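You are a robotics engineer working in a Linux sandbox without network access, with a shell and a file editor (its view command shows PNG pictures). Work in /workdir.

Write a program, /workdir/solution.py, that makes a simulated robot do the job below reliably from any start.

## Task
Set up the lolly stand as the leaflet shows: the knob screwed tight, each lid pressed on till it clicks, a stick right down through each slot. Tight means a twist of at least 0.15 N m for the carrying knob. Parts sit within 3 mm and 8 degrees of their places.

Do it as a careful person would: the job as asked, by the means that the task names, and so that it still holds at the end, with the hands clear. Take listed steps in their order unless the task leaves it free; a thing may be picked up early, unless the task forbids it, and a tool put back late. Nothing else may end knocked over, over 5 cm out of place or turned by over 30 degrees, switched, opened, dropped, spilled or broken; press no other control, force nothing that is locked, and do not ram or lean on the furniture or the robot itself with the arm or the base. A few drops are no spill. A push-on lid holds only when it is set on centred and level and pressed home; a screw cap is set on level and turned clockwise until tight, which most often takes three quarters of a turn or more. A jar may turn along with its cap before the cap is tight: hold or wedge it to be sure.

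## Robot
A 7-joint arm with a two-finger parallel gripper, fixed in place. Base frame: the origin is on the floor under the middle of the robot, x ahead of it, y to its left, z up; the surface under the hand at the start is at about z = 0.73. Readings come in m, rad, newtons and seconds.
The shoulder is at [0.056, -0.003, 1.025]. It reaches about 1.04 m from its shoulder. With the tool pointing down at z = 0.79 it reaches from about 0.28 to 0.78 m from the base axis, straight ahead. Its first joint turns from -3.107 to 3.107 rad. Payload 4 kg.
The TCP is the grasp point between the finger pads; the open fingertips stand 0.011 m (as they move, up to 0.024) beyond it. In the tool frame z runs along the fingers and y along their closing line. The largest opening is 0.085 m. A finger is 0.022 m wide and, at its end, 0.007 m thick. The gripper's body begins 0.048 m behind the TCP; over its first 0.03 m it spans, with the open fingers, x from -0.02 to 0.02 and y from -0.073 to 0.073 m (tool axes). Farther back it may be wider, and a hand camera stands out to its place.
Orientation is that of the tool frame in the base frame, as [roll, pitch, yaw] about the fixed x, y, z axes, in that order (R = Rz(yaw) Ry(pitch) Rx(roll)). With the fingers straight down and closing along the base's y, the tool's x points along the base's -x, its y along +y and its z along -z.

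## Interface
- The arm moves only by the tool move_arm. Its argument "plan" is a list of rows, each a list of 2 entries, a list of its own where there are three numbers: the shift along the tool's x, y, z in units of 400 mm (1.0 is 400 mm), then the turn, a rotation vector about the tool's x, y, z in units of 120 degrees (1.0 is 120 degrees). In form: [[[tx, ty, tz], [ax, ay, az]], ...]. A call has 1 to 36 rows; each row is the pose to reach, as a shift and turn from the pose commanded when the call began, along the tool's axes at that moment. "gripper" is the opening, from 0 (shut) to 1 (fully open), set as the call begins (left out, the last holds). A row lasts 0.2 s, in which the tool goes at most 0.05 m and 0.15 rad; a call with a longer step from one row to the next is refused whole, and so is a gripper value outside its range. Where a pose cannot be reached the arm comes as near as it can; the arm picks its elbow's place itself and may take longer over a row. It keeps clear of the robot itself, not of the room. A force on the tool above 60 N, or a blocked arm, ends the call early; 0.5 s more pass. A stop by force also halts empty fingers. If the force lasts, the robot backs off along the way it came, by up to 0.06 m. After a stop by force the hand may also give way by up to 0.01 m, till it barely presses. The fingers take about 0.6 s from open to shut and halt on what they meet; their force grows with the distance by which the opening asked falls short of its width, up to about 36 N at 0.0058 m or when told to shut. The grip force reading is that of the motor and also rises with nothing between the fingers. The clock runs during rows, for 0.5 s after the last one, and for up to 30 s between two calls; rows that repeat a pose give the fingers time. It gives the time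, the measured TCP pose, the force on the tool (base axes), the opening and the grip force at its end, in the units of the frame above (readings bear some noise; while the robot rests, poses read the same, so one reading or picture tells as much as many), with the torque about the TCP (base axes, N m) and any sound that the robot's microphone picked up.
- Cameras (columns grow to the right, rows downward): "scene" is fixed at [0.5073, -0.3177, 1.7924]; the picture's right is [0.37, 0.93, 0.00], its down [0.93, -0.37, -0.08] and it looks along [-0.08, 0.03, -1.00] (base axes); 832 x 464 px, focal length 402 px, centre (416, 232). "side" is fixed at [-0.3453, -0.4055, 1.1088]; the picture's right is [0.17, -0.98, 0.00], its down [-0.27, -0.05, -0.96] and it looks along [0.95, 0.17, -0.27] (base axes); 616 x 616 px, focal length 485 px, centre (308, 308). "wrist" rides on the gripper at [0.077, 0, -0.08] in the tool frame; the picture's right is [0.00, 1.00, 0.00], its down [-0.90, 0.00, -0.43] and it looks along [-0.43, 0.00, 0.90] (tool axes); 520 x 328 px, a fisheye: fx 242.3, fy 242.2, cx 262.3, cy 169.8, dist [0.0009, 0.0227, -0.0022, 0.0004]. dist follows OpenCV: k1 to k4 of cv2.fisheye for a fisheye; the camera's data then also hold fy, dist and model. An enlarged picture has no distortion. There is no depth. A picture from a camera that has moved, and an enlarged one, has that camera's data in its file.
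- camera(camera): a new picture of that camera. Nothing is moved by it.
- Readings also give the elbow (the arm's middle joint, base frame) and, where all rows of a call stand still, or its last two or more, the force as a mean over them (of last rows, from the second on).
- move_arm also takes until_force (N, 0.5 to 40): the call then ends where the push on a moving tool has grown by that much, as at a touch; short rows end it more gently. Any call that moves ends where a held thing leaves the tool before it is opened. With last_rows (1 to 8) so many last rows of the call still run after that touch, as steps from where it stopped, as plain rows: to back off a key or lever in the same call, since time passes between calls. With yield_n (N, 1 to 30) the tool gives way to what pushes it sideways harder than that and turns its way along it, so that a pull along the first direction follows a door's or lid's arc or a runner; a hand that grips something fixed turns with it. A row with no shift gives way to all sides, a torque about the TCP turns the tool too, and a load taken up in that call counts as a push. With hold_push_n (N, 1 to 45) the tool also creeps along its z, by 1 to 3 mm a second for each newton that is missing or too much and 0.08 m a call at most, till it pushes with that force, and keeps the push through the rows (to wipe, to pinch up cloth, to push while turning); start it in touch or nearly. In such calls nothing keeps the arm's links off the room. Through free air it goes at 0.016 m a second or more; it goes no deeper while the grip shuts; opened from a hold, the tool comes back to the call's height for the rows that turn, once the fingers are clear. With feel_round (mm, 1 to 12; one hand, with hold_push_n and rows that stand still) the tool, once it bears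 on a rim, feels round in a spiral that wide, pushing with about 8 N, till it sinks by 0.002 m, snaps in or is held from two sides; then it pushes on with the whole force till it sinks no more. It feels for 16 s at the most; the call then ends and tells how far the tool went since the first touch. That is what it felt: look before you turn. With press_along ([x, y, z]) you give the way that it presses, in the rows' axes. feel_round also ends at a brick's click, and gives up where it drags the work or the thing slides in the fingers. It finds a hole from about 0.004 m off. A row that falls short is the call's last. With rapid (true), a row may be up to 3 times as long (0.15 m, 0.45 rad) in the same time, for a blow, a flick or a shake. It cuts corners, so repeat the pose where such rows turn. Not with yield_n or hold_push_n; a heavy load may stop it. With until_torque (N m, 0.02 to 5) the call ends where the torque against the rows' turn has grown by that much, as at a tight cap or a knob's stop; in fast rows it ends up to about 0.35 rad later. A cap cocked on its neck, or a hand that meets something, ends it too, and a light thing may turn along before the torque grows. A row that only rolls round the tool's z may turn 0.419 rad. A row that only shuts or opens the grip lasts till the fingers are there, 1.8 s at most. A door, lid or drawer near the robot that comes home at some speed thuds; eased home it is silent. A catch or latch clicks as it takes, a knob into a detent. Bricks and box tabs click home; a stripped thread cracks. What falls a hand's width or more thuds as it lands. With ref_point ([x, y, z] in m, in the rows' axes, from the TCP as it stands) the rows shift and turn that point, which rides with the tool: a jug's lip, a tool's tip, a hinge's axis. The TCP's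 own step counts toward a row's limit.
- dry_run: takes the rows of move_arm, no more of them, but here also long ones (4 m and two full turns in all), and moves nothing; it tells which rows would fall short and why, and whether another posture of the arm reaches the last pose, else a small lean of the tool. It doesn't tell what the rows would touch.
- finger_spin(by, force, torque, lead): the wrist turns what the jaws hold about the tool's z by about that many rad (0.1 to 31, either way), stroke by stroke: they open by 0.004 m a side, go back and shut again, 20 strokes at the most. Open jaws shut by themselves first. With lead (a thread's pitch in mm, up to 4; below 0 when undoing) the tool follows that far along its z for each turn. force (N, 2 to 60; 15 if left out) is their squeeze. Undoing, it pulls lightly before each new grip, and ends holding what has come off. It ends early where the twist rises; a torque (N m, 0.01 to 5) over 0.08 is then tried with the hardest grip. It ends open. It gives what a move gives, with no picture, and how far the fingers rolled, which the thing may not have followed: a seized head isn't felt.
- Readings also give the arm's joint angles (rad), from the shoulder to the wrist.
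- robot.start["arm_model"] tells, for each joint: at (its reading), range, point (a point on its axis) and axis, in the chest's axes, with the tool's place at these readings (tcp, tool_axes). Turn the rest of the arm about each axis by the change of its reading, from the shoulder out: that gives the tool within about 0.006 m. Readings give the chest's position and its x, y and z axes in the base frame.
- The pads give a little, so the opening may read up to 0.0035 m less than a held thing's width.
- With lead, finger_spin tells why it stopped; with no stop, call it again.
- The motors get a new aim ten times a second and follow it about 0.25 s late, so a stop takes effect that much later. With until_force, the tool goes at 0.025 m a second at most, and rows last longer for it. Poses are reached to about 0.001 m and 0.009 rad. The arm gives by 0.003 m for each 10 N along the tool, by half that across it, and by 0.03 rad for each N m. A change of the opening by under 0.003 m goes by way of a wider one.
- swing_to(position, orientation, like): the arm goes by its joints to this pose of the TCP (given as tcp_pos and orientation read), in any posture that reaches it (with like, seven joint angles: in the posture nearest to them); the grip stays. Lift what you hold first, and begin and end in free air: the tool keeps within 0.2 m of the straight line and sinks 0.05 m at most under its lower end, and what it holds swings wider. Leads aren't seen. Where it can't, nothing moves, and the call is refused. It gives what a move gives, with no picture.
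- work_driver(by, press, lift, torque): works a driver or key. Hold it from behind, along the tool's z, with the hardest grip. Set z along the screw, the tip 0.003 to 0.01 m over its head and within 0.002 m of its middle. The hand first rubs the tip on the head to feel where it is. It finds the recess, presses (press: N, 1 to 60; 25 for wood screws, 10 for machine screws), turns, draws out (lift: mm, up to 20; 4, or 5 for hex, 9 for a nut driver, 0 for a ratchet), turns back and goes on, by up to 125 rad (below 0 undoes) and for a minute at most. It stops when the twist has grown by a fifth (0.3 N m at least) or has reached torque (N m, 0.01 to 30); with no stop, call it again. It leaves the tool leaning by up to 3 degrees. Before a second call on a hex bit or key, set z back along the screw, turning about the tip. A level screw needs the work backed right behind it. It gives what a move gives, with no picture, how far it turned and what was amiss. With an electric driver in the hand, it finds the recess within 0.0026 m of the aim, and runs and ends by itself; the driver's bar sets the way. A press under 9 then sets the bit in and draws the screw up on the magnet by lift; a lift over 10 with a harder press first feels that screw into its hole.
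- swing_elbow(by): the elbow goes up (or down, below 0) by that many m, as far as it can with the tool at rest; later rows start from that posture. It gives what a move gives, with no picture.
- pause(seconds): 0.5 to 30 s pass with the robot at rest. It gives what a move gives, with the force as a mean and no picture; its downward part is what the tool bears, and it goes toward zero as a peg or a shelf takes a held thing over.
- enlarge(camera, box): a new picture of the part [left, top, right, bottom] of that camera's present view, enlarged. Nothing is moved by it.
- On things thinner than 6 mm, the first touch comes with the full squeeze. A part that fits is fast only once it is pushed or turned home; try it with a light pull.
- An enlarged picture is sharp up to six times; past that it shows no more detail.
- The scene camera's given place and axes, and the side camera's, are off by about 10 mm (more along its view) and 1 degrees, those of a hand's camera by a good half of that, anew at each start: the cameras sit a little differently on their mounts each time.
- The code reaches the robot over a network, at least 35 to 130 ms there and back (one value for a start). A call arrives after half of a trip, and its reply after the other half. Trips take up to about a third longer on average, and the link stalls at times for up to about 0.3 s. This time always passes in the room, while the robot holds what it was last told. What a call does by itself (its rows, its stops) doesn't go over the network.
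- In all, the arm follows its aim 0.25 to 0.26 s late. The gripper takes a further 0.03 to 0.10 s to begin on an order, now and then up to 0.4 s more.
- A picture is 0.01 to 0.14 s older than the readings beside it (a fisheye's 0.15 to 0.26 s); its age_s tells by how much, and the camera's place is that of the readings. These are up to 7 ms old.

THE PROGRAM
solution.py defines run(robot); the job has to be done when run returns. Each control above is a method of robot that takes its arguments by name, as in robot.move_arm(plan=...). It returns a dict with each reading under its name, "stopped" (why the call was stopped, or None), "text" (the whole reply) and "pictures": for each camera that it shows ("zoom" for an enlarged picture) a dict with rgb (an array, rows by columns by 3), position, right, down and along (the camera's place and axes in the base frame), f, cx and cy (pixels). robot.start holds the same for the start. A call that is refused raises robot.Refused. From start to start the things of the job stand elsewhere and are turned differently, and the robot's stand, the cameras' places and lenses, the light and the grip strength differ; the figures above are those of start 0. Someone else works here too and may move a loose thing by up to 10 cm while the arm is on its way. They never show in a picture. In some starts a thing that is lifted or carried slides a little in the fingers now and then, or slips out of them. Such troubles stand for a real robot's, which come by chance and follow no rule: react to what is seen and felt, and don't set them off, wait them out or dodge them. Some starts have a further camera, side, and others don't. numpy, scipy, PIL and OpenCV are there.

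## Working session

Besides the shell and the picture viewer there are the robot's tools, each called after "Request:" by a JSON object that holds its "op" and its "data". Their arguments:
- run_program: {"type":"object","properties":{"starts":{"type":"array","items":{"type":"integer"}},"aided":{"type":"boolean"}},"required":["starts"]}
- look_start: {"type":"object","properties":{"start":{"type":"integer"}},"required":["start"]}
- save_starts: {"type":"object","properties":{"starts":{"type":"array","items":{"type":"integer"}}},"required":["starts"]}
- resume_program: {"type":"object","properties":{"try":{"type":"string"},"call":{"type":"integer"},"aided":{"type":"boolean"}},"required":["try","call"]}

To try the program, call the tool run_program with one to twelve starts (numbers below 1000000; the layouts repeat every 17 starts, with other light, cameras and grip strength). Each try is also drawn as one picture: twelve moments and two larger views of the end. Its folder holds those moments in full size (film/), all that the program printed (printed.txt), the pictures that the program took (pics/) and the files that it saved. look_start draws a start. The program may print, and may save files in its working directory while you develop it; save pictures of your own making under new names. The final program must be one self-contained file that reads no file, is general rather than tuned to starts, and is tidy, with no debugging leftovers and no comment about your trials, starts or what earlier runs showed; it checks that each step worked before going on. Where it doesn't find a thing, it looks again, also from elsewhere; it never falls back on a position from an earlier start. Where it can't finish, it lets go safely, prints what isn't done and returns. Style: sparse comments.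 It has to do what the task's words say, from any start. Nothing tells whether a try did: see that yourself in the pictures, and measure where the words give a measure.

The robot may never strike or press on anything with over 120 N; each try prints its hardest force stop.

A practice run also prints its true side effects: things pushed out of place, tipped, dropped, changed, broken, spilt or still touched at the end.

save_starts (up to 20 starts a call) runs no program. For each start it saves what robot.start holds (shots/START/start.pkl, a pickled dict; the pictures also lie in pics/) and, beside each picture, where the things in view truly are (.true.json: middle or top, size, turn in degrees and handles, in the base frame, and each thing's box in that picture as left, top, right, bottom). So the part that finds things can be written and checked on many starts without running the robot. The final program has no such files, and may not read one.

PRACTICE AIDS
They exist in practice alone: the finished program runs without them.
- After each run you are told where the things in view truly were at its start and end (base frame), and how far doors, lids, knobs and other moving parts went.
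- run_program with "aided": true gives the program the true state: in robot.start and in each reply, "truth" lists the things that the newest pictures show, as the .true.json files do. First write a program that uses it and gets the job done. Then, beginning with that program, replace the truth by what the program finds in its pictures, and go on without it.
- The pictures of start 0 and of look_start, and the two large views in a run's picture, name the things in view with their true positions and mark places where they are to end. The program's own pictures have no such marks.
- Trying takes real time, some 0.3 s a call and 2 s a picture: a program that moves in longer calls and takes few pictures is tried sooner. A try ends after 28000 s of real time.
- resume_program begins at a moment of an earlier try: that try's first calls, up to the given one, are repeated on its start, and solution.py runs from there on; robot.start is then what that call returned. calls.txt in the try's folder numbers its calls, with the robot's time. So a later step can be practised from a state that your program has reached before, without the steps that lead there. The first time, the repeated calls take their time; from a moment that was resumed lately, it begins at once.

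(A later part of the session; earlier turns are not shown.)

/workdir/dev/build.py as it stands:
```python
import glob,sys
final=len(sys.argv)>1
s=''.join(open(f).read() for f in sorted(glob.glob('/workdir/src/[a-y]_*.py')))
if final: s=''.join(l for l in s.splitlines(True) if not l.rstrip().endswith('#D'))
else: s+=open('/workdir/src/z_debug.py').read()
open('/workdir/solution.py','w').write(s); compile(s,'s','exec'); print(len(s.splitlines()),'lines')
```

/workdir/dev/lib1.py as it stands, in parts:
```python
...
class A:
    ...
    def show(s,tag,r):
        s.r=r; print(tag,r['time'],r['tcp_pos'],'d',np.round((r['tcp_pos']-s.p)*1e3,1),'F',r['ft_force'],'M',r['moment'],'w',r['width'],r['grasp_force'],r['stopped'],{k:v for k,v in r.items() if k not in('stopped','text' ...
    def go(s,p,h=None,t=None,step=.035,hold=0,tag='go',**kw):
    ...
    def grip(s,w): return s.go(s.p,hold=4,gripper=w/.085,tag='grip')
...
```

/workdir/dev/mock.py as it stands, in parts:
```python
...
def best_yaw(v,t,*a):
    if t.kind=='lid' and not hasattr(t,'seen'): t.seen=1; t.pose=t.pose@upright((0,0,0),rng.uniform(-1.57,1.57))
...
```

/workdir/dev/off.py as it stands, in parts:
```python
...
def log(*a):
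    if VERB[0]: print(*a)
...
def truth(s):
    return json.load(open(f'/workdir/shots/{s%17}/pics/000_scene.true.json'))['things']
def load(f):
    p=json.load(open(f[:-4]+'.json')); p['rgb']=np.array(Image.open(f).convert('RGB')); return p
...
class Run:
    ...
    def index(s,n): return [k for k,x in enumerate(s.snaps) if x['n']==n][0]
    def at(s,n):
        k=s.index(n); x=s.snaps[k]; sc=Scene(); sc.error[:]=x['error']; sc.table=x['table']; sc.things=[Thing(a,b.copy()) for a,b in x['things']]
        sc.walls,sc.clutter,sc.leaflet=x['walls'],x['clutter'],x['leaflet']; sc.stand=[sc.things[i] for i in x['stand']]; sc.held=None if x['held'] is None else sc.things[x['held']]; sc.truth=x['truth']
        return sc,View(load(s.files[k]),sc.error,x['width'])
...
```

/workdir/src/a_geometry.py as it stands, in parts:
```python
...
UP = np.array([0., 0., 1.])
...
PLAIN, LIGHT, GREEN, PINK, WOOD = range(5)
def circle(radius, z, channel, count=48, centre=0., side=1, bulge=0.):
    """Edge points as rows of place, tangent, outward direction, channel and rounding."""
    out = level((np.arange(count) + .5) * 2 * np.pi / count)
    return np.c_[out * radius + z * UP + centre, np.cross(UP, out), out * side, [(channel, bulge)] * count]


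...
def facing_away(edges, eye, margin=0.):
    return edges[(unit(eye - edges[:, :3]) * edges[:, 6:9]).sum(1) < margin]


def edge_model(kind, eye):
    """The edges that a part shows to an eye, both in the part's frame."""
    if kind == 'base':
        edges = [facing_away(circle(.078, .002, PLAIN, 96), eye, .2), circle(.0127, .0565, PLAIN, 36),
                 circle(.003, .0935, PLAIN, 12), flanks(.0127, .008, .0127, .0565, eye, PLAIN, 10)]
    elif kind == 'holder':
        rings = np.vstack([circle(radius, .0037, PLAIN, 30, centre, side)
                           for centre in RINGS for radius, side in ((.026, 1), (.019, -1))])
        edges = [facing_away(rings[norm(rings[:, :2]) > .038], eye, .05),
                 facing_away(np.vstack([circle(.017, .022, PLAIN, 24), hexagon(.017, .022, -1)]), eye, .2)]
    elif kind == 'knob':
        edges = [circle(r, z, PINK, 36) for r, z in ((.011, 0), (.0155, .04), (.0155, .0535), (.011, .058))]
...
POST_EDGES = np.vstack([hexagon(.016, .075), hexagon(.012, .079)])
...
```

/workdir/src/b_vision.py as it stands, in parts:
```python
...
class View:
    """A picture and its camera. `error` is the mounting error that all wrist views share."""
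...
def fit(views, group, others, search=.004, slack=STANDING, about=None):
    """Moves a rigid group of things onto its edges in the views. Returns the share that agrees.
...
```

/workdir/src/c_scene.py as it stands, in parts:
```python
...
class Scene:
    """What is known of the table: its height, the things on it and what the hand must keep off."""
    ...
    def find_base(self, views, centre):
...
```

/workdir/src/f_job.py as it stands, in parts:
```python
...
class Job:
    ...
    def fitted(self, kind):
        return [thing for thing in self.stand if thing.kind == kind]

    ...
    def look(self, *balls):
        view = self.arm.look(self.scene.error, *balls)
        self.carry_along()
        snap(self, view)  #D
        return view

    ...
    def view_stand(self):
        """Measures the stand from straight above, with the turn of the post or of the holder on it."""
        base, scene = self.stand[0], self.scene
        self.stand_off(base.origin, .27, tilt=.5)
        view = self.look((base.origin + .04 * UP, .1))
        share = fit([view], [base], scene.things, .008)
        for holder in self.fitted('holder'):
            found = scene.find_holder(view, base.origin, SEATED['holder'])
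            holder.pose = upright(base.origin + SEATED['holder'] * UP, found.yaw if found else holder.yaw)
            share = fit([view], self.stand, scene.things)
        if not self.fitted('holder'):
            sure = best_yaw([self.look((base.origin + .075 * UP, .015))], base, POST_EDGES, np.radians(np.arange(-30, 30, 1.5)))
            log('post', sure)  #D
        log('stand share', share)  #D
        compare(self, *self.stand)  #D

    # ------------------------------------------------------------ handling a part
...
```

View /workdir/pics/a.png

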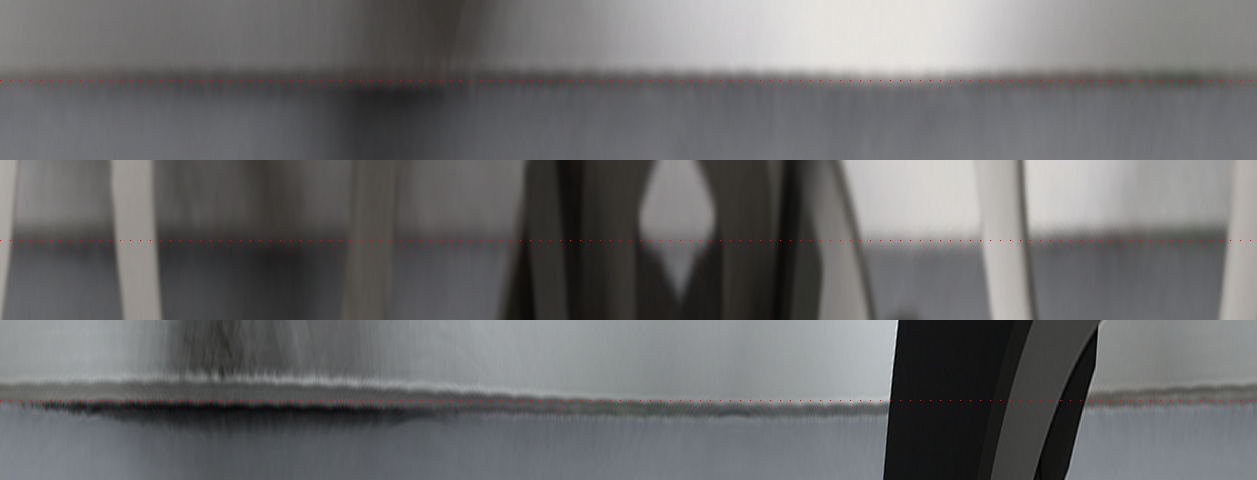

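```bash
cd /workdir; python - <<'E'
p='src/a_geometry.py'; s=open(p).read()
s=s.replace("facing_away(circle(.078, .002, PLAIN, 96), eye, .2), circle(.0127, .0565, PLAIN, 36),","circle(.0766, .004, LIGHT, 96), circle(.0127, .0565, PLAIN, 36),")
open(p,'w').write(s)
p='src/f_job.py'; s=open(p).read()
old=s[s.index("        if not self.fitted('holder'):\n            sure"):s.index("        log('stand share'")]
s=s.replace(old,'''        if not self.fitted('holder'):
            view = self.look((base.origin + .075 * UP, .015))
            share = fit([view], [base], [], .003)
            sure = best_yaw([view], base, POST_EDGES, np.radians(np.arange(-30, 30, 1.5)))
            log('post', sure)  #D
''')
open(p,'w').write(s)
E
cat > dev/t10.py <<'E'
exec(open('/workdir/dev/off.py').read())
R=Run('010_start18')
for n in (33,42,47):
    sc,v=R.at(n); b=sc.stand[0]; print(fit([v],[b],sc.things,.004),b.origin)
cal=pickle.load(open('dev/cal9.pkl','rb'))
for s in cal:
    L=pickle.load(open(f'runs/009_start{s}/log.pkl','rb')); sc=Scene(); sc.error[:],sc.table,hp,C=cal[s]
    F=[View(l['pic'],sc.error) for l in L if 'dist' in l['pic']]; b=sc.find_base(F,C); print(s,(b.origin-truth(s)[0]['centre'])[:2]*1e3)
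E
python dev/t10.py; python dev/build.py
```

```text
0.8333333333333334 [0.6144 0.023  0.7317]
0.7526881720430108 [0.6145 0.0229 0.7317]
0.6956521739130435 [0.6145 0.0227 0.7317]
base score 0.5498367 0.512707182320442
0 [0.3533 1.1652]
base score 0.5827758 0.5669700910273082
1 [ 0.2772 -0.3151]
base score 0.57330734 0.6335877862595419
2 [-0.5276 -0.1566]
base score 0.5739295 0.6686893203883495
3 [-0.3935 -0.9383]
base score 0.5730064 0.5573770491803278
5 [-1.2288 -0.8175]
base score 0.58650976 0.5792682926829268
6 [ 0.2919 -0.5174]
base score 0.45480633 0.5940828402366863
7 [-0.4284  0.1644]
base score 0.6327003 0.7354497354497355
8 [ 0.3339 -0.7738]
base score 0.55077165 0.6361071932299013
9 [-0.698  -0.5915]
base score 0.58217645 0.5706340378197998
10 [0.2838 0.3639]
base score 0.54783654 0.6913407821229051
11 [-0.4692  0.3582]
base score 0.59252554 0.6629353233830846
12 [-0.5164 -0.6133]
1371 lines
```

Request:
{"op": "run_program", "data": {"starts": [18,23], "aided": true}}

```text
start 18: the program ran to its end; ended at 842 s after 352 calls; force stops 0; side effects: none; picture: runs/011_start18/film.png
truly, at the start (base frame, m): lolly stand base middle [0.615, 0.023, 0.777], turned -90.0 degrees; ring holder middle [0.725, 0.25, 0.741], turned -60.0 degrees; lolly mould middle [0.451, -0.222, 0.767], turned -119.0 degrees; lolly stick middle [0.727, -0.104, 0.795], turned -5.0 degrees; lolly mould middle [0.736, -0.025, 0.767], turned 9.0 degrees; lolly stick middle [0.724, -0.136, 0.795], turned -5.0 degrees; lolly mould middle [0.689, -0.349, 0.767], turned -178.0 degrees; lolly stick middle [0.721, -0.17, 0.795], turned -5.0 degrees; lolly mould middle [0.502, -0.144, 0.767], turned -165.0 degrees; lolly stick middle [0.718, -0.2, 0.795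], turned -5.0 degrees; lolly mould middle [0.587, -0.196, 0.767], turned 72.0 degrees; lolly stick middle [0.715, -0.234, 0.795], turned -5.0 degrees; lolly mould middle [0.803, -0.304, 0.767], turned -67.0 degrees; lolly stick middle [0.712, -0.263, 0.795], turned -5.0 degrees; carrying knob middle [0.381, -0.053, 0.759], turned -146.0 degrees; mould lid middle [0.474, 0.273, 0.741], turned 92.0 degrees
truly, at the end (base frame, m): lolly stand base middle [0.618, 0.024, 0.777], turned -94.0 degrees; ring holder middle [0.618, 0.025, 0.798], turned -96.0 degrees; lolly mould middle [0.569, 0.062, 0.776], turned -120.0 degrees; lolly stick middle [0.611, -0.038, 0.799], turned 24.0 degrees; lolly mould middle [0.669, -0.012, 0.776], turned 47.0 degrees; lolly stick middle [0.669, -0.013, 0.799], turned 24.0 degrees; lolly mould middle [0.561, 0.0, 0.776], turned -117.0 degrees; lolly stick middle [0.625, 0.085, 0.799], turned 24.0 degrees; lolly mould middle [0.625, 0.085, 0.776], turned -66.0 degrees; lolly stick middle [0.562, 0.0, 0.799], turned 24.0 degrees; lolly mould middle [0.676, 0.05, 0.776], turned 119.0 degrees; lolly stick middle [0.675, 0.049, 0.799], turned 24.0 degrees; lolly mould middle [0.611, -0.037, 0.776], turned -20.0 degrees; lolly stick middle [0.569, 0.062, 0.799], turned 14.0 degrees; carrying knob middle [0.618, 0.024, 0.838], turned -148.0 degrees; mould lid middle [0.676, 0.05, 0.814], turned 24.0 degrees
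The lolly stand is set up.

start 23: the program ran to its end; ended at 460 s after 159 calls; force stops 0; side effects: none; picture: runs/011_start23/film.png
truly, at the start (base frame, m): lolly stand base middle [0.628, 0.327, 0.777], turned -3.0 degrees; ring holder middle [0.731, 0.553, 0.741], turned -60.0 degrees; lolly mould middle [0.364, 0.24, 0.767], turned 130.0 degrees; lolly stick middle [0.751, 0.18, 0.795], turned -9.0 degrees; lolly mould middle [0.628, -0.026, 0.767], turned 92.0 degrees; lolly stick middle [0.747, 0.148, 0.795], turned -9.0 degrees; lolly mould middle [0.55, 0.114, 0.767], turned -121.0 degrees; lolly stick middle [0.741, 0.114, 0.795], turned -9.0 degrees; lolly mould middle [0.442, 0.294, 0.767], turned 36.0 degrees; lolly stick middle [0.737, 0.085, 0.795], turned -9.0 degrees; lolly mould middle [0.805, -0.074, 0.767], turned 87.0 degrees; lolly stick middle [0.732, 0.051, 0.795], turned -9.0 degrees; lolly mould middle [0.648, 0.144, 0.767], turned -57.0 degrees; lolly stick middle [0.728, 0.022, 0.795], turned -9.0 degrees; carrying knob middle [0.372, 0.348, 0.759], turned -175.0 degrees; mould lid middle [0.344, 0.57, 0.741], turned -22.0 degrees
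truly, at the end (base frame, m): lolly stand base middle [0.63, 0.328, 0.777], turned -8.0 degrees; ring holder middle [0.63, 0.329, 0.798], turned -132.0 degrees; lolly mould middle [0.364, 0.24, 0.767], turned 130.0 degrees; lolly stick middle [0.751, 0.18, 0.795], turned -9.0 degrees; lolly mould middle [0.628, -0.026, 0.767], turned 92.0 degrees; lolly stick middle [0.747, 0.148, 0.795], turned -9.0 degrees; lolly mould middle [0.55, 0.114, 0.767], turned -121.0 degrees; lolly stick middle [0.741, 0.114, 0.795], turned -9.0 degrees; lolly mould middle [0.442, 0.294, 0.767], turned 36.0 degrees; lolly stick middle [0.737, 0.085, 0.795], turned -9.0 degrees; lolly mould middle [0.805, -0.074, 0.767], turned 87.0 degrees; lolly stick middle [0.732, 0.051, 0.795], turned -9.0 degrees; lolly mould middle [0.648, 0.144, 0.767], turned -57.0 degrees; lolly stick middle [0.728, 0.022, 0.795], turned -9.0 degrees; carrying knob middle [0.63, 0.328, 0.838], turned 111.0 degrees; mould lid middle [0.344, 0.57, 0.741], turned -22.0 degrees
Stopped: there is no room to take the knob to its place.
Not fitted: 1 x knob, 6 x mould, 6 x lid, 6 x stick.
```

```bash
cd /workdir; cat > dev/show.sh <<'E'
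#!/bin/bash
# show.sh run from to [t]  : debug lines between call numbers; t keeps traces
awk -v a=$2 -v b=$3 '$1>=a && $1<=b' runs/$1/debug.txt | sed -E "s/\{'mean force[^]]*\](, )?\}?//; s/stopped in row ([0-9]+): (.{0,50}).*/STOP\1 \2/; s/ +/ /g" | ( [ "$4" = t ] && cat || grep -v ' \. ' ) | cut -c1-230
E
chmod +x dev/show.sh; dev/show.sh 011_start18 22 115 t | grep -v 'vs truth' | cut -c1-200 | sed -n '1,200p' | awk '$1>=42 && $1<=92'
```

```text
 42 90.6 . 5 {'until_force': 5} [ 0.3819 -0.052 0.7931] d [0.7 0.9 1. ] F [-0.5, -0.1, 0.4] M 0.01 w 0.0461 j [ 0.2 0.5 0.5 2.2 -0.5 0.5 0.6] 
 43 91.4 . 1 {} [ 0.382 -0.0521 0.7929] d [0.8 0.8 0.8] F [0.0, -1.1, 0.1] M 0.01 w 0.0461 j [ 0.2 0.5 0.5 2.2 -0.5 0.5 0.6] 
 44 91.4 located knob share 0.88 shift [0. 0.2 0. ] turn [-0. -0. 0.]
 45 93.2 . 4 {'gripper': 0.0} [ 0.3821 -0.0521 0.7931] d [ 0.4 0.3 -0.1] F [-0.3, -0.3, 1.1] M -0.01 w 0.0319 j [ 0.2 0.5 0.5 2.2 -0.5 0.5 0.6] 
 45 93.2 gripped 0.0319
 45 93.2 seat costs [0.0407]
 46 96.7 . 14 {} [0.6159 0.0259 0.9176] d [0.7 2.4 0.6] F [-0.2, -0.7, 0.1] M 0.01 w 0.0319 j [ 0.3 0.7 0.5 1.3 -0.4 1.2 0.3] 
 47 96.7 in hand knob share 0.74 shift [-0.4 -0.3 0.5] turn [0.1 0.5 0. ]
 47 96.7 stand share 0.78 shift [ 0.2 -0.1 0. ] turn [-0. -0. 0.]
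 48 98.6 . 5 {} [0.6155 0.0234 0.8926] d [ 0.1 0. -0.4] F [0.5, -0.2, 0.6] M 0.01 w 0.0319 j [ 0.3 0.8 0.5 1.3 -0.4 1.2 0.3] 
 49 100.3 . 6 {'until_force': 4} [0.6156 0.023 0.8796] d [ 0.2 -0.4 4.6] F [0.8, -0.2, -0.6] M 0.02 w 0.0319 j [ 0.3 0.8 0.5 1.3 -0.4 1.1 0.3] STOP5 the force on the tool changed by as much as was as
 49 100.3 touch True [ 0.2016 -0.3616 -0.392 ]
 50 163.8 . spin {} [0.6144 0.0234 0.8776] d [0. 0. 0.] F [-0.2, 0.3, 0.4] M -0.01 w 0.0474 j [ 0.5 0.9 0.9 1.4 -0.7 1.2 -3. ] 'fingers rolled': 16.057, 'strokes': 6}
 51 224.4 . spin {} [0.6146 0.0232 0.8759] d [0. 0. 0.] F [0.2, 0.2, -0.5] M 0.01 w 0.0474 j [ 0.5 0.8 0.8 1.4 -0.6 1.2 -2.8] 'fingers rolled': 12.392, 'strokes': 5}
 52 279.1 . spin {} [0.6148 0.0237 0.8762] d [0. 0. 0.] F [-1.0, 0.0, 0.4] M -0.05 w 0.0474 j [ 0.3 0.8 0.5 1.4 -0.4 1.1 -1.8] the twist at the wrist rose to the torque asked for 'fingers rolled': 8.7
 53 290.2 . spin {} [0.6148 0.0238 0.8766] d [0. 0. 0.] F [1.3, 1.1, 0.3] M -0.02 w 0.0474 j [ 0.3 0.8 0.5 1.4 -0.4 1.1 -1.8] the twist at the wrist rose to the torque asked for 'fingers rolled': 0.0,
 54 295.4 . 23 {'gripper': 0.5411764705882353} [0.6148 0.0239 0.8755] d [ 0. 0.1 -1.1] F [0.0, 0.0, -0.1] M 0.02 w 0.0455 j [-0. 0.7 -0.2 1.3 0.1 1.1 0.4] 
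 55 297.0 . 4 {'gripper': 0.0} [0.6148 0.0239 0.8756] d [ 0. 0.1 -1. ] F [-0.5, -0.2, 0.1] M 0.0 w 0.0323 j [-0. 0.7 -0.2 1.3 0.1 1.1 0.4] 
 56 298.8 . 6 {'hold_push_n': 20} [0.6152 0.0242 0.8739] d [ 0.4 0.4 -2.7] F [-4.7, -0.1, 18.4] M 0.05 w 0.0323 j [-0. 0.7 -0.2 1.4 0.1 1.1 0.4] 
 57 307.4 . 36 {'hold_push_n': 20, 'until_torque': 0.2} [0.6176 0.0243 0.8593] d [ 2.8 0.5 -17.3] F [-1.7, -0.5, 18.5] M 0.13 w 0.0316 j [ 0. 0.7 -0. 1.4 0. 1. 0. ] 
 58 315.6 . 36 {'hold_push_n': 20, 'until_torque': 0.2} [0.6177 0.0231 0.8354] d [ 2.9 -0.7 -41.2] F [1.5, -1.7, 11.2] M 0.0 w 0.0328 j [ 0.1 0.8 0.1 1.4 -0.1 1. -0.3] 
 59 318.9 . 36 {'hold_push_n': 20, 'until_torque': 0.2} [0.6174 0.0231 0.8323] d [ 2.6 -0.7 -44.3] F [0.7, 0.0, -0.1] M 0.05 w 0.0295 j [ 0.1 0.8 0.1 1.4 -0.1 0.9 -0.4] STOP8 the torque grew by the am
 60 320.1 . 3 {'hold_push_n': 20} [0.6174 0.0231 0.8323] d [0. 0. 0.] F [-5.7, -0.9, 19.4] M 0.0 w 0.0295 j [ 0.1 0.8 0.1 1.4 -0.1 0.9 -0.4] 
 61 321.3 . 3 {'hold_push_n': 20} [0.6175 0.0231 0.8323] d [0.1 0. 0. ] F [-6.8, 0.1, 20.2] M 0.15 w 0.0295 j [ 0.1 0.8 0.1 1.4 -0.1 0.9 -0.4] 
 62 322.5 . 3 {'hold_push_n': 20} [0.6175 0.0231 0.8323] d [0.1 0. 0. ] F [-5.6, -1.1, 19.4] M 0.09 w 0.0295 j [ 0.1 0.8 0.1 1.4 -0.1 0.9 -0.4] 
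 63 323.7 . 3 {'hold_push_n': 20} [0.6175 0.0231 0.8322] d [ 0.1 0. -0.1] F [-7.9, 0.2, 20.4] M 0.11 w 0.0295 j [ 0.1 0.8 0.1 1.4 -0.1 0.9 -0.4] 
 64 324.9 . 3 {'hold_push_n': 20} [0.6178 0.0231 0.8322] d [ 0.4 0. -0.1] F [-7.3, -1.6, 20.6] M 0.06 w 0.0295 j [ 0.1 0.8 0.1 1.4 -0.1 0.9 -0.4] 
 65 326.1 . 3 {'hold_push_n': 20} [0.6179 0.0232 0.8322] d [ 0.5 0.1 -0.1] F [-7.4, -1.0, 20.8] M 0.14 w 0.0295 j [ 0.1 0.8 0.1 1.4 -0.1 0.9 -0.4] 
 66 327.3 . 3 {'hold_push_n': 20} [0.6181 0.0231 0.8323] d [0.7 0. 0. ] F [-7.1, -0.1, 23.0] M 0.08 w 0.0295 j [ 0.1 0.8 0.1 1.4 -0.1 0.9 -0.4] 
 67 328.4 . 3 {'hold_push_n': 20} [0.6184 0.0232 0.8322] d [ 1. 0.1 -0.1] F [-7.0, -0.3, 17.6] M 0.15 w 0.0289 j [ 0.1 0.8 0.1 1.4 -0.1 0.9 -0.4] 
 68 329.6 . 3 {'hold_push_n': 20} [0.6184 0.0232 0.8322] d [ 1. 0.1 -0.1] F [-4.4, -0.4, 20.2] M 0.22 w 0.0289 j [ 0.1 0.8 0.1 1.4 -0.1 0.9 -0.4] 
 69 330.8 . 3 {'hold_push_n': 20} [0.6184 0.0232 0.8322] d [ 1. 0.1 -0.1] F [-5.3, 0.5, 18.1] M 0.24 w 0.0289 j [ 0.1 0.8 0.1 1.4 -0.1 0.9 -0.4] 
 70 332.0 . 3 {'hold_push_n': 20} [0.6185 0.0232 0.8322] d [ 1.1 0.1 -0.1] F [-5.4, 0.0, 20.0] M 0.15 w 0.0289 j [ 0.1 0.8 0.1 1.4 -0.1 0.9 -0.4] 
 71 333.2 . 3 {'hold_push_n': 20} [0.6185 0.0232 0.8322] d [ 1.1 0.1 -0.1] F [-4.4, -0.9, 18.6] M 0.17 w 0.0289 j [ 0.1 0.8 0.1 1.4 -0.1 0.9 -0.4] 
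 72 334.4 . 3 {'hold_push_n': 20} [0.6186 0.0233 0.8322] d [ 1.2 0.2 -0.1] F [-7.3, 0.2, 19.1] M 0.09 w 0.0289 j [ 0.1 0.8 0.1 1.4 -0.1 0.9 -0.4] 
 73 335.6 . 3 {'hold_push_n': 20} [0.6186 0.0233 0.8322] d [ 1.2 0.2 -0.1] F [-6.0, 0.1, 17.9] M 0.18 w 0.0289 j [ 0.1 0.8 0.1 1.4 -0.1 0.9 -0.4] 
 74 336.8 . 3 {'hold_push_n': 20} [0.6186 0.0233 0.8322] d [ 1.2 0.2 -0.1] F [-4.2, 0.5, 19.9] M 0.08 w 0.0289 j [ 0.1 0.8 0.1 1.4 -0.1 0.9 -0.4] 
 75 337.9 . 3 {'hold_push_n': 20} [0.6186 0.0233 0.8322] d [ 1.2 0.2 -0.1] F [-5.0, -0.1, 20.6] M 0.03 w 0.0289 j [ 0.1 0.8 0.1 1.4 -0.1 0.9 -0.4] 
 76 339.1 . 3 {'hold_push_n': 20} [0.6187 0.0235 0.8321] d [ 1.3 0.4 -0.2] F [-6.2, 0.2, 21.0] M 0.19 w 0.0289 j [ 0.1 0.8 0.1 1.4 -0.1 0.9 -0.4] 
 77 340.5 . 3 {'hold_push_n': 20} [0.6187 0.0235 0.8321] d [ 1.3 0.4 -0.2] F [-5.6, 0.2, 20.5] M 0.31 w 0.0289 j [ 0.1 0.8 0.1 1.4 -0.1 0.9 -0.4] 
 78 341.7 . 3 {'hold_push_n': 20} [0.6188 0.0235 0.8321] d [ 1.4 0.4 -0.2] F [-5.8, 1.1, 19.1] M 0.16 w 0.0289 j [ 0.1 0.8 0.1 1.4 -0.1 0.9 -0.5] 
 79 342.9 . 3 {'hold_push_n': 20} [0.6188 0.0235 0.8321] d [ 1.4 0.4 -0.2] F [-4.3, -0.1, 19.5] M 0.3 w 0.0289 j [ 0.1 0.8 0.1 1.4 -0.1 0.9 -0.5] 
 79 342.9 twists [-0.01, 0.13999999999999999, 0.08, 0.1, 0.049999999999999996, 0.13, 0.07, 0.13999999999999999, 0.21, 0.22999999999999998, 0.13999999999999999, 0.16, 0.08, 0.16999999999999998, 0.07, 0
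 80 343.9 . 2 {} [0.6187 0.0235 0.8322] d [ 1.3 0.4 -11.2] F [1.1, 0.1, 3.8] M -0.05 w 0.0289 j [ 0.1 0.8 0.1 1.4 -0.1 0.9 -0.5] 
 81 354.7 . spin {} [0.6182 0.0238 0.8321] d [0. 0. 0.] F [0.1, 0.3, 0.2] M 0.01 w 0.0448 j [ 0.1 0.8 0.1 1.4 -0.1 1. -0.5] the twist at the wrist rose to the torque asked for 'fingers rolled': 0.017,
 82 357.5 . 11 {'gripper': 0.5411764705882353} [0.6183 0.0238 0.8318] d [ 0.1 0. -0.3] F [0.7, 0.2, 0.3] M 0.0 w 0.0459 j [-0. 0.8 -0.1 1.4 0.1 1. 0.4] 
 83 359.1 . 4 {'gripper': 0.0} [0.6177 0.0248 0.8323] d [-0.5 1. 0.2] F [-2.0, 2.1, 0.5] M 0.01 w 0.0291 j [-0. 0.8 -0.1 1.4 0.1 1. 0.4] 
 84 360.9 . 6 {'hold_push_n': 20} [0.6178 0.0248 0.8322] d [-0.4 1. 0.1] F [-8.0, 1.4, 21.0] M 0.0 w 0.0291 j [-0. 0.8 -0.1 1.4 0.1 1. 0.4] 
 85 361.9 . 36 {'hold_push_n': 20, 'until_torque': 0.2} [0.618 0.0247 0.8322] d [-0.2 0.9 0.1] F [-0.3, 1.6, 0.5] M -0.07 w 0.0291 j [-0. 0.8 -0.1 1.4 0.1 1. 0.4] STOP3 the torque grew by the amount a
 86 363.1 . 3 {'hold_push_n': 20} [0.618 0.0247 0.8322] d [0. 0. 0.] F [-7.7, -0.3, 20.4] M 0.08 w 0.0291 j [-0. 0.8 -0.1 1.4 0.1 1. 0.4] 
 87 364.2 . 3 {'hold_push_n': 20} [0.6181 0.0247 0.8322] d [0.1 0. 0. ] F [-7.2, 0.7, 19.2] M 0.26 w 0.0291 j [-0. 0.8 -0.1 1.4 0.1 1. 0.4] 
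 88 365.6 . 3 {'hold_push_n': 20} [0.6182 0.0247 0.8322] d [0.2 0. 0. ] F [-7.5, -0.1, 19.5] M 0.14 w 0.0291 j [-0. 0.8 -0.1 1.4 0.1 1. 0.4] 
 89 366.7 . 3 {'hold_push_n': 20} [0.6182 0.0248 0.8322] d [0.2 0.1 0. ] F [-7.4, 0.1, 20.1] M 0.19 w 0.0291 j [-0. 0.8 -0.1 1.4 0.1 1. 0.4] 
 90 367.9 . 3 {'hold_push_n': 20} [0.6189 0.0249 0.8323] d [0.9 0.2 0.1] F [-4.9, -0.1, 19.4] M 0.22 w 0.0296 j [-0. 0.8 -0.1 1.4 0.1 1. 0.4] 
 91 369.1 . 3 {'hold_push_n': 20} [0.619 0.0249 0.8323] d [1. 0.2 0.1] F [-6.6, -1.2, 22.0] M 0.2 w 0.0296 j [-0. 0.8 -0.1 1.4 0.1 1. 0.4] 
 92 370.3 . 3 {'hold_push_n': 20} [0.619 0.0249 0.8323] d [1. 0.2 0.1] F [-6.2, 1.5, 19.2] M 0.1 w 0.0296 j [-0. 0.8 -0.1 1.4 0.1 1. 0.4] 
```

```bash
cd /workdir; dev/show.sh 011_start23 40 160 t | grep -E 'spin|twists|SETB|until_torque|touch' | cut -c1-220
```

```text
 43 95.8 touch True [-0.3428 -0.5947 17.0482]
 43 95.8 SETBACK the holder has not gone down into its seat
 48 103.0 touch True [ 0.3636 -0.6449 18.1483]
 48 103.0 SETBACK the holder has not gone down into its seat
 53 111.1 touch True [-0.9595 -0.3699 0.3486]
 69 135.5 touch True [-0.2222 -0.7862 -0.2186]
 70 198.6 . spin {} [0.6264 0.3277 0.8753] d [0. 0. 0.] F [0.5, 0.0, 0.3] M -0.01 w 0.0473 j [ 0.7 1. 0.5 0.9 -0.4 1.4 -2.8] 'fingers rolled': 15.708, 'strokes': 6}
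 71 257.9 . spin {} [0.6264 0.3269 0.8733] d [0. 0. 0.] F [0.0, 1.3, 0.5] M 0.02 w 0.0473 j [ 0.7 1. 0.5 0.9 -0.4 1.4 -2.8] 'fingers rolled': 12.566, 'strokes': 5}
 72 313.5 . spin {} [0.6264 0.3279 0.8719] d [0. 0. 0.] F [-0.7, -0.1, 1.0] M 0.0 w 0.0473 j [ 0.6 1. 0.3 0.8 -0.2 1.4 -1.8] the twist at the wrist rose to the torque asked for 'fingers rolled': 8.762, 'strokes': 5}
 73 325.1 . spin {} [0.6264 0.3279 0.8721] d [0. 0. 0.] F [0.7, -0.1, -0.5] M 0.02 w 0.0473 j [ 0.6 1. 0.3 0.8 -0.2 1.4 -1.8] the twist at the wrist rose to the torque asked for 'fingers rolled': 0.017, 'strokes': 2}
 77 339.0 . 36 {'hold_push_n': 20, 'until_torque': 0.2} [0.6271 0.328 0.8727] d [0.7 0.1 0.6] F [-0.1, 0.5, -0.1] M -0.05 w 0.0322 j [ 0.5 1. -0.2 0.8 0.1 1.3 0.3] STOP15 the torque grew by the amount asked; the commande
 97 362.3 twists [-0.075, 0.075, 0.075, 0.095, 0.14500000000000002, 0.095, 0.065, 0.265, 0.095, 0.125, 0.175, 0.075, 0.125, 0.16499999999999998, 0.115, 0.175, 0.16499999999999998, 0.105, 0.235, 0.22499999999999998]
 99 374.6 . spin {} [0.628 0.3283 0.8727] d [0. 0. 0.] F [-0.1, -0.4, 0.8] M 0.02 w 0.0471 j [ 0.5 1. -0.1 0.8 0.1 1.3 0.2] the twist at the wrist rose to the torque asked for 'fingers rolled': 0.0, 'strokes': 2}
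103 380.6 . 36 {'hold_push_n': 20, 'until_torque': 0.2} [0.628 0.3285 0.8729] d [0. 0.2 0.2] F [-0.1, 0.0, -0.8] M -0.1 w 0.0315 j [ 0.5 1. -0.2 0.8 0.2 1.3 0.4] STOP3 the torque grew by the amount asked; the commanded
123 403.9 twists [-0.10500000000000001, 0.165, 0.145, 0.075, 0.11499999999999999, 0.125, 0.215, 0.10500000000000001, 0.135, 0.08499999999999999, 0.125, 0.165, 0.10500000000000001, 0.125, 0.195, 0.11499999999999999, 0.205
125 415.9 . spin {} [0.6291 0.3299 0.873 ] d [0. 0. 0.] F [-0.1, 0.9, -0.1] M 0.0 w 0.0471 j [ 0.5 1. -0.2 0.8 0.1 1.3 0.3] the twist at the wrist rose to the torque asked for 'fingers rolled': 0.0, 'strokes': 2}
129 421.5 . 36 {'hold_push_n': 20, 'until_torque': 0.2} [0.6292 0.3298 0.8727] d [ 0.1 -0.1 -0.3] F [0.0, -0.4, -0.4] M -0.11 w 0.032 j [ 0.5 1. -0.2 0.8 0.2 1.3 0.4] STOP3 the torque grew by the amount asked; the comman
149 444.9 twists [-0.004999999999999999, 0.135, 0.135, 0.155, 0.165, 0.265, 0.225, 0.155, 0.11499999999999999, 0.205, 0.165, 0.245, 0.195, 0.165, 0.185, 0.145, 0.245, 0.195, 0.135, 0.165]
150 445.9 SETBACK the arm fell short
153 451.2 SETBACK the knob is not where it was
```

```bash
cd /workdir; grep -n -E 'finger_spin' runs/011_start18/calls.txt; cat dev/lib1.py > solution.py; cat >> solution.py <<'E'
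def run(robot):
    robot.camera(camera='wrist')
    robot.start.update({k:v for k,v in robot.pause(seconds=.5).items() if k!='pictures'})
    A.show=lambda s,tag,r:setattr(s,'r',r)
    a=A(robot); f=open('debug.txt','w',buffering=1)
    a.go(a.p,.6,0,gripper=.046/.085); robot.camera(camera='wrist')
    def rep(tag):
        R=[a.r]+[robot.pause(seconds=.5) for _ in range(3)]; T={t['name']:t for t in R[-1]['truth']}
        print(tag,'h %.3f'%a.h,'M',[r['moment'][2] for r in R],'F',R[-1]['mean force'],R[-1]['tcp_pos'],'w',R[-1]['width'],[(T[k]['yaw']) for k in('lolly stand base','ring holder','carrying knob') if k in T],T.get('lolly stand base',{}).get('centre'),R[0].get('heard',''),file=f)
    rep('open'); a.grip(0); rep('shut')
    for i in range(22):
        a.go(a.p,a.h-.015); rep('free')
    for i in range(3):
        a.go(a.p-[0,0,.002]); rep('push')
    for i in range(12):
        a.go(a.p,a.h-.015); rep('pushed')
E
```

```text
50:50 163.8 s finger_spin
51:51 224.4 s finger_spin
52:52 279.1 s finger_spin
53:53 290.2 s finger_spin
81:81 354.7 s finger_spin
```

Request:
{"op": "resume_program", "data": {"try": "011_start18", "call": 53, "aided": true}}

```text
start 18: the program ran to its end; ended at 456 s after 159 calls; force stops 0; side effects: lolly knob is still touched; picture: runs/012_start18/film.png
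truly, at the start (base frame, m): lolly stand base middle [0.615, 0.023, 0.777], turned -90.0 degrees; ring holder middle [0.725, 0.25, 0.741], turned -60.0 degrees; lolly mould middle [0.451, -0.222, 0.767], turned -119.0 degrees; lolly stick middle [0.727, -0.104, 0.795], turned -5.0 degrees; lolly mould middle [0.736, -0.025, 0.767], turned 9.0 degrees; lolly stick middle [0.724, -0.136, 0.795], turned -5.0 degrees; lolly mould middle [0.689, -0.349, 0.767], turned -178.0 degrees; lolly stick middle [0.721, -0.17, 0.795], turned -5.0 degrees; lolly mould middle [0.502, -0.144, 0.767], turned -165.0 degrees; lolly stick middle [0.718, -0.2, 0.795], turned -5.0 degrees; lolly mould middle [0.587, -0.196, 0.767], turned 72.0 degrees; lolly stick middle [0.715, -0.234, 0.795], turned -5.0 degrees; lolly mould middle [0.803, -0.304, 0.767], turned -67.0 degrees; lolly stick middle [0.712, -0.263, 0.795], turned -5.0 degrees; carrying knob middle [0.381, -0.053, 0.759], turned -146.0 degrees; mould lid middle [0.474, 0.273, 0.741], turned 92.0 degrees
truly, at the end (base frame, m): lolly stand base middle [0.615, 0.024, 0.777], turned -102.0 degrees; ring holder middle [0.616, 0.024, 0.798], turned -103.0 degrees; lolly mould middle [0.451, -0.222, 0.767], turned -119.0 degrees; lolly stick middle [0.727, -0.104, 0.795], turned -5.0 degrees; lolly mould middle [0.736, -0.025, 0.767], turned 9.0 degrees; lolly stick middle [0.724, -0.136, 0.795], turned -5.0 degrees; lolly mould middle [0.689, -0.349, 0.767], turned -178.0 degrees; lolly stick middle [0.721, -0.17, 0.795], turned -5.0 degrees; lolly mould middle [0.502, -0.144, 0.767], turned -165.0 degrees; lolly stick middle [0.718, -0.2, 0.795], turned -5.0 degrees; lolly mould middle [0.587, -0.196, 0.767], turned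 72.0 degrees; lolly stick middle [0.715, -0.234, 0.795], turned -5.0 degrees; lolly mould middle [0.803, -0.304, 0.767], turned -67.0 degrees; lolly stick middle [0.712, -0.263, 0.795], turned -5.0 degrees; carrying knob middle [0.615, 0.024, 0.838], turned -161.0 degrees; mould lid middle [0.474, 0.273, 0.741], turned 92.0 degrees
```

```bash
cd /workdir; cat runs/012_start18/debug.txt
```

```text
open h 0.600 M [0.01, 0.0, 0.0, 0.02] F [-0.07, 0.13, 0.11] [0.6148, 0.0241, 0.8756] w 0.0455 [-91.0, -92.0, -135.0] [0.615, 0.024, 0.777] 
shut h 0.600 M [0.0, 0.01, 0.01, -0.03] F [-0.03, -0.28, -0.09] [0.6148, 0.024, 0.8756] w 0.0313 [-91.0, -92.0, -135.0] [0.615, 0.024, 0.777] 
free h 0.585 M [0.09, 0.04, 0.05, 0.07] F [-0.38, 0.06, -3.74] [0.6148, 0.024, 0.8756] w 0.0313 [-91.0, -92.0, -136.0] [0.615, 0.024, 0.777] 
free h 0.570 M [0.11, 0.03, 0.01, 0.03] F [-0.36, 0.12, -0.69] [0.6148, 0.024, 0.8756] w 0.0313 [-91.0, -92.0, -136.0] [0.615, 0.024, 0.777] 
free h 0.555 M [0.07, 0.05, 0.04, 0.07] F [-0.27, 0.1, -0.75] [0.6148, 0.024, 0.8756] w 0.0313 [-91.0, -92.0, -137.0] [0.615, 0.024, 0.777] 
free h 0.540 M [0.1, 0.06, 0.06, 0.04] F [0.0, 0.13, -0.75] [0.6148, 0.0241, 0.8756] w 0.0313 [-91.0, -92.0, -138.0] [0.615, 0.024, 0.777] 
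free h 0.525 M [0.11, 0.06, 0.08, 0.01] F [-0.08, -0.29, -3.61] [0.6148, 0.0241, 0.8756] w 0.0313 [-91.0, -92.0, -139.0] [0.615, 0.024, 0.777] 
free h 0.510 M [0.08, 0.07, 0.05, 0.03] F [0.06, 0.07, -3.65] [0.6148, 0.024, 0.8756] w 0.0313 [-91.0, -93.0, -140.0] [0.615, 0.024, 0.777] 
free h 0.495 M [0.02, 0.05, 0.03, 0.01] F [-0.06, -0.09, -3.71] [0.6149, 0.024, 0.8756] w 0.0313 [-92.0, -93.0, -141.0] [0.615, 0.024, 0.777] 
free h 0.480 M [0.03, 0.08, 0.04, 0.04] F [0.01, -0.2, -3.82] [0.6149, 0.024, 0.8756] w 0.0313 [-92.0, -94.0, -142.0] [0.615, 0.024, 0.777] 
free h 0.465 M [0.07, 0.01, 0.01, 0.0] F [2.22, 0.16, -0.62] [0.6144, 0.0238, 0.8756] w 0.0313 [-93.0, -94.0, -142.0] [0.615, 0.024, 0.777] 
free h 0.450 M [0.08, 0.0, -0.02, 0.04] F [-1.26, 0.27, -3.58] [0.6141, 0.0238, 0.8755] w 0.0313 [-93.0, -95.0, -143.0] [0.614, 0.024, 0.777] 
free h 0.435 M [0.09, 0.03, 0.05, 0.09] F [1.71, 0.14, -0.95] [0.6146, 0.024, 0.8756] w 0.0313 [-94.0, -95.0, -144.0] [0.615, 0.024, 0.777] 
free h 0.420 M [-0.01, 0.01, 0.01, -0.02] F [0.54, -0.44, -3.85] [0.6136, 0.0237, 0.8758] w 0.0313 [-94.0, -96.0, -145.0] [0.614, 0.024, 0.777] 
free h 0.405 M [0.04, 0.06, 0.03, 0.03] F [-0.13, 0.04, -3.7] [0.6138, 0.0234, 0.8758] w 0.0313 [-95.0, -97.0, -146.0] [0.614, 0.023, 0.777] 
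free h 0.390 M [0.1, 0.07, 0.04, 0.06] F [-0.15, -0.03, -3.75] [0.6138, 0.0234, 0.8758] w 0.0313 [-96.0, -97.0, -147.0] [0.614, 0.023, 0.777] 
free h 0.375 M [0.0, 0.0, 0.0, 0.03] F [-1.26, -0.49, -3.43] [0.6148, 0.0233, 0.8756] w 0.0313 [-96.0, -98.0, -148.0] [0.615, 0.023, 0.777] 
free h 0.360 M [0.07, 0.04, 0.05, 0.06] F [0.71, 0.39, -3.67] [0.6151, 0.0234, 0.8756] w 0.0313 [-97.0, -99.0, -148.0] [0.615, 0.023, 0.777] 
free h 0.345 M [0.03, 0.02, 0.05, 0.05] F [-0.08, -0.17, -3.84] [0.6151, 0.0233, 0.8756] w 0.0313 [-98.0, -99.0, -149.0] [0.615, 0.023, 0.777] 
free h 0.330 M [0.08, 0.08, 0.06, 0.04] F [0.22, 0.71, -3.64] [0.6152, 0.0234, 0.8756] w 0.0313 [-98.0, -100.0, -150.0] [0.615, 0.023, 0.777] 
free h 0.315 M [0.12, 0.07, 0.1, 0.06] F [0.0, -1.16, -3.45] [0.6152, 0.0232, 0.8756] w 0.0313 [-99.0, -101.0, -151.0] [0.615, 0.023, 0.777] 
free h 0.300 M [-0.02, 0.03, -0.02, -0.03] F [-0.84, 0.99, -3.86] [0.6144, 0.0236, 0.8756] w 0.0313 [-100.0, -101.0, -152.0] [0.614, 0.024, 0.777] 
free h 0.285 M [-0.02, 0.0, -0.02, 0.04] F [-0.14, 0.59, -4.16] [0.6141, 0.0242, 0.8756] w 0.0313 [-101.0, -102.0, -153.0] [0.614, 0.024, 0.777] 
free h 0.270 M [-0.01, -0.02, 0.0, 0.02] F [-0.25, -0.09, -3.71] [0.6149, 0.024, 0.8755] w 0.0313 [-101.0, -103.0, -153.0] [0.615, 0.024, 0.777] 
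push h 0.270 M [-0.01, -0.03, -0.03, -0.02] F [-0.27, 0.14, 2.6] [0.6149, 0.024, 0.8755] w 0.0313 [-101.0, -103.0, -153.0] [0.615, 0.024, 0.777] 
push h 0.270 M [0.0, 0.04, 0.02, 0.02] F [-1.54, -0.41, 5.6] [0.6149, 0.024, 0.8755] w 0.0313 [-101.0, -103.0, -153.0] [0.615, 0.024, 0.777] 
push h 0.270 M [0.01, 0.13, -0.05, 0.01] F [-3.21, 0.75, 8.88] [0.6149, 0.0239, 0.8755] w 0.0313 [-101.0, -103.0, -154.0] [0.615, 0.024, 0.777] 
pushed h 0.255 M [0.23, 0.08, 0.04, 0.02] F [-2.96, -0.01, 8.95] [0.6149, 0.024, 0.8755] w 0.0313 [-101.0, -103.0, -154.0] [0.615, 0.024, 0.777] 
pushed h 0.240 M [0.2, 0.1, 0.08, 0.09] F [-2.99, 0.08, 8.66] [0.6149, 0.024, 0.8755] w 0.0313 [-101.0, -103.0, -155.0] [0.615, 0.024, 0.777] 
pushed h 0.225 M [0.17, 0.1, 0.06, 0.05] F [-1.02, 0.03, 8.44] [0.6148, 0.024, 0.8755] w 0.0313 [-101.0, -103.0, -156.0] [0.615, 0.024, 0.777] 
pushed h 0.210 M [0.21, 0.14, 0.07, 0.08] F [-0.41, -0.14, 6.65] [0.6149, 0.024, 0.8755] w 0.0313 [-101.0, -103.0, -157.0] [0.615, 0.024, 0.777] 
pushed h 0.195 M [0.2, 0.15, 0.04, 0.1] F [-0.84, 0.23, 8.28] [0.6148, 0.024, 0.8754] w 0.0313 [-101.0, -103.0, -157.0] [0.615, 0.024, 0.777] 
pushed h 0.180 M [0.22, 0.18, 0.08, 0.03] F [-0.86, -0.73, 8.31] [0.6149, 0.024, 0.8753] w 0.0313 [-101.0, -103.0, -158.0] [0.615, 0.024, 0.777] 
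pushed h 0.165 M [0.27, 0.12, 0.13, 0.08] F [-3.3, -0.52, 8.81] [0.615, 0.024, 0.8753] w 0.0313 [-101.0, -103.0, -159.0] [0.615, 0.024, 0.777] 
pushed h 0.150 M [0.24, 0.16, 0.11, 0.12] F [-2.63, 0.39, 8.86] [0.6151, 0.024, 0.8753] w 0.0313 [-101.0, -103.0, -159.0] [0.615, 0.024, 0.777] 
pushed h 0.135 M [0.26, 0.17, 0.11, 0.09] F [-1.35, 0.43, 8.22] [0.6152, 0.0241, 0.8752] w 0.0313 [-101.0, -103.0, -160.0] [0.615, 0.024, 0.777] 
pushed h 0.120 M [0.26, 0.22, 0.14, 0.11] F [-1.04, 0.08, 8.24] [0.6151, 0.024, 0.8751] w 0.0313 [-101.0, -103.0, -160.0] [0.615, 0.024, 0.777] 
pushed h 0.105 M [0.26, 0.14, 0.1, 0.01] F [-2.78, 0.06, 8.79] [0.6152, 0.024, 0.875] w 0.0318 [-102.0, -103.0, -160.0] [0.615, 0.024, 0.777] 
pushed h 0.090 M [0.28, 0.17, 0.11, 0.05] F [-2.98, 0.15, 8.74] [0.6153, 0.024, 0.875] w 0.0318 [-102.0, -103.0, -161.0] [0.615, 0.024, 0.777] 
```

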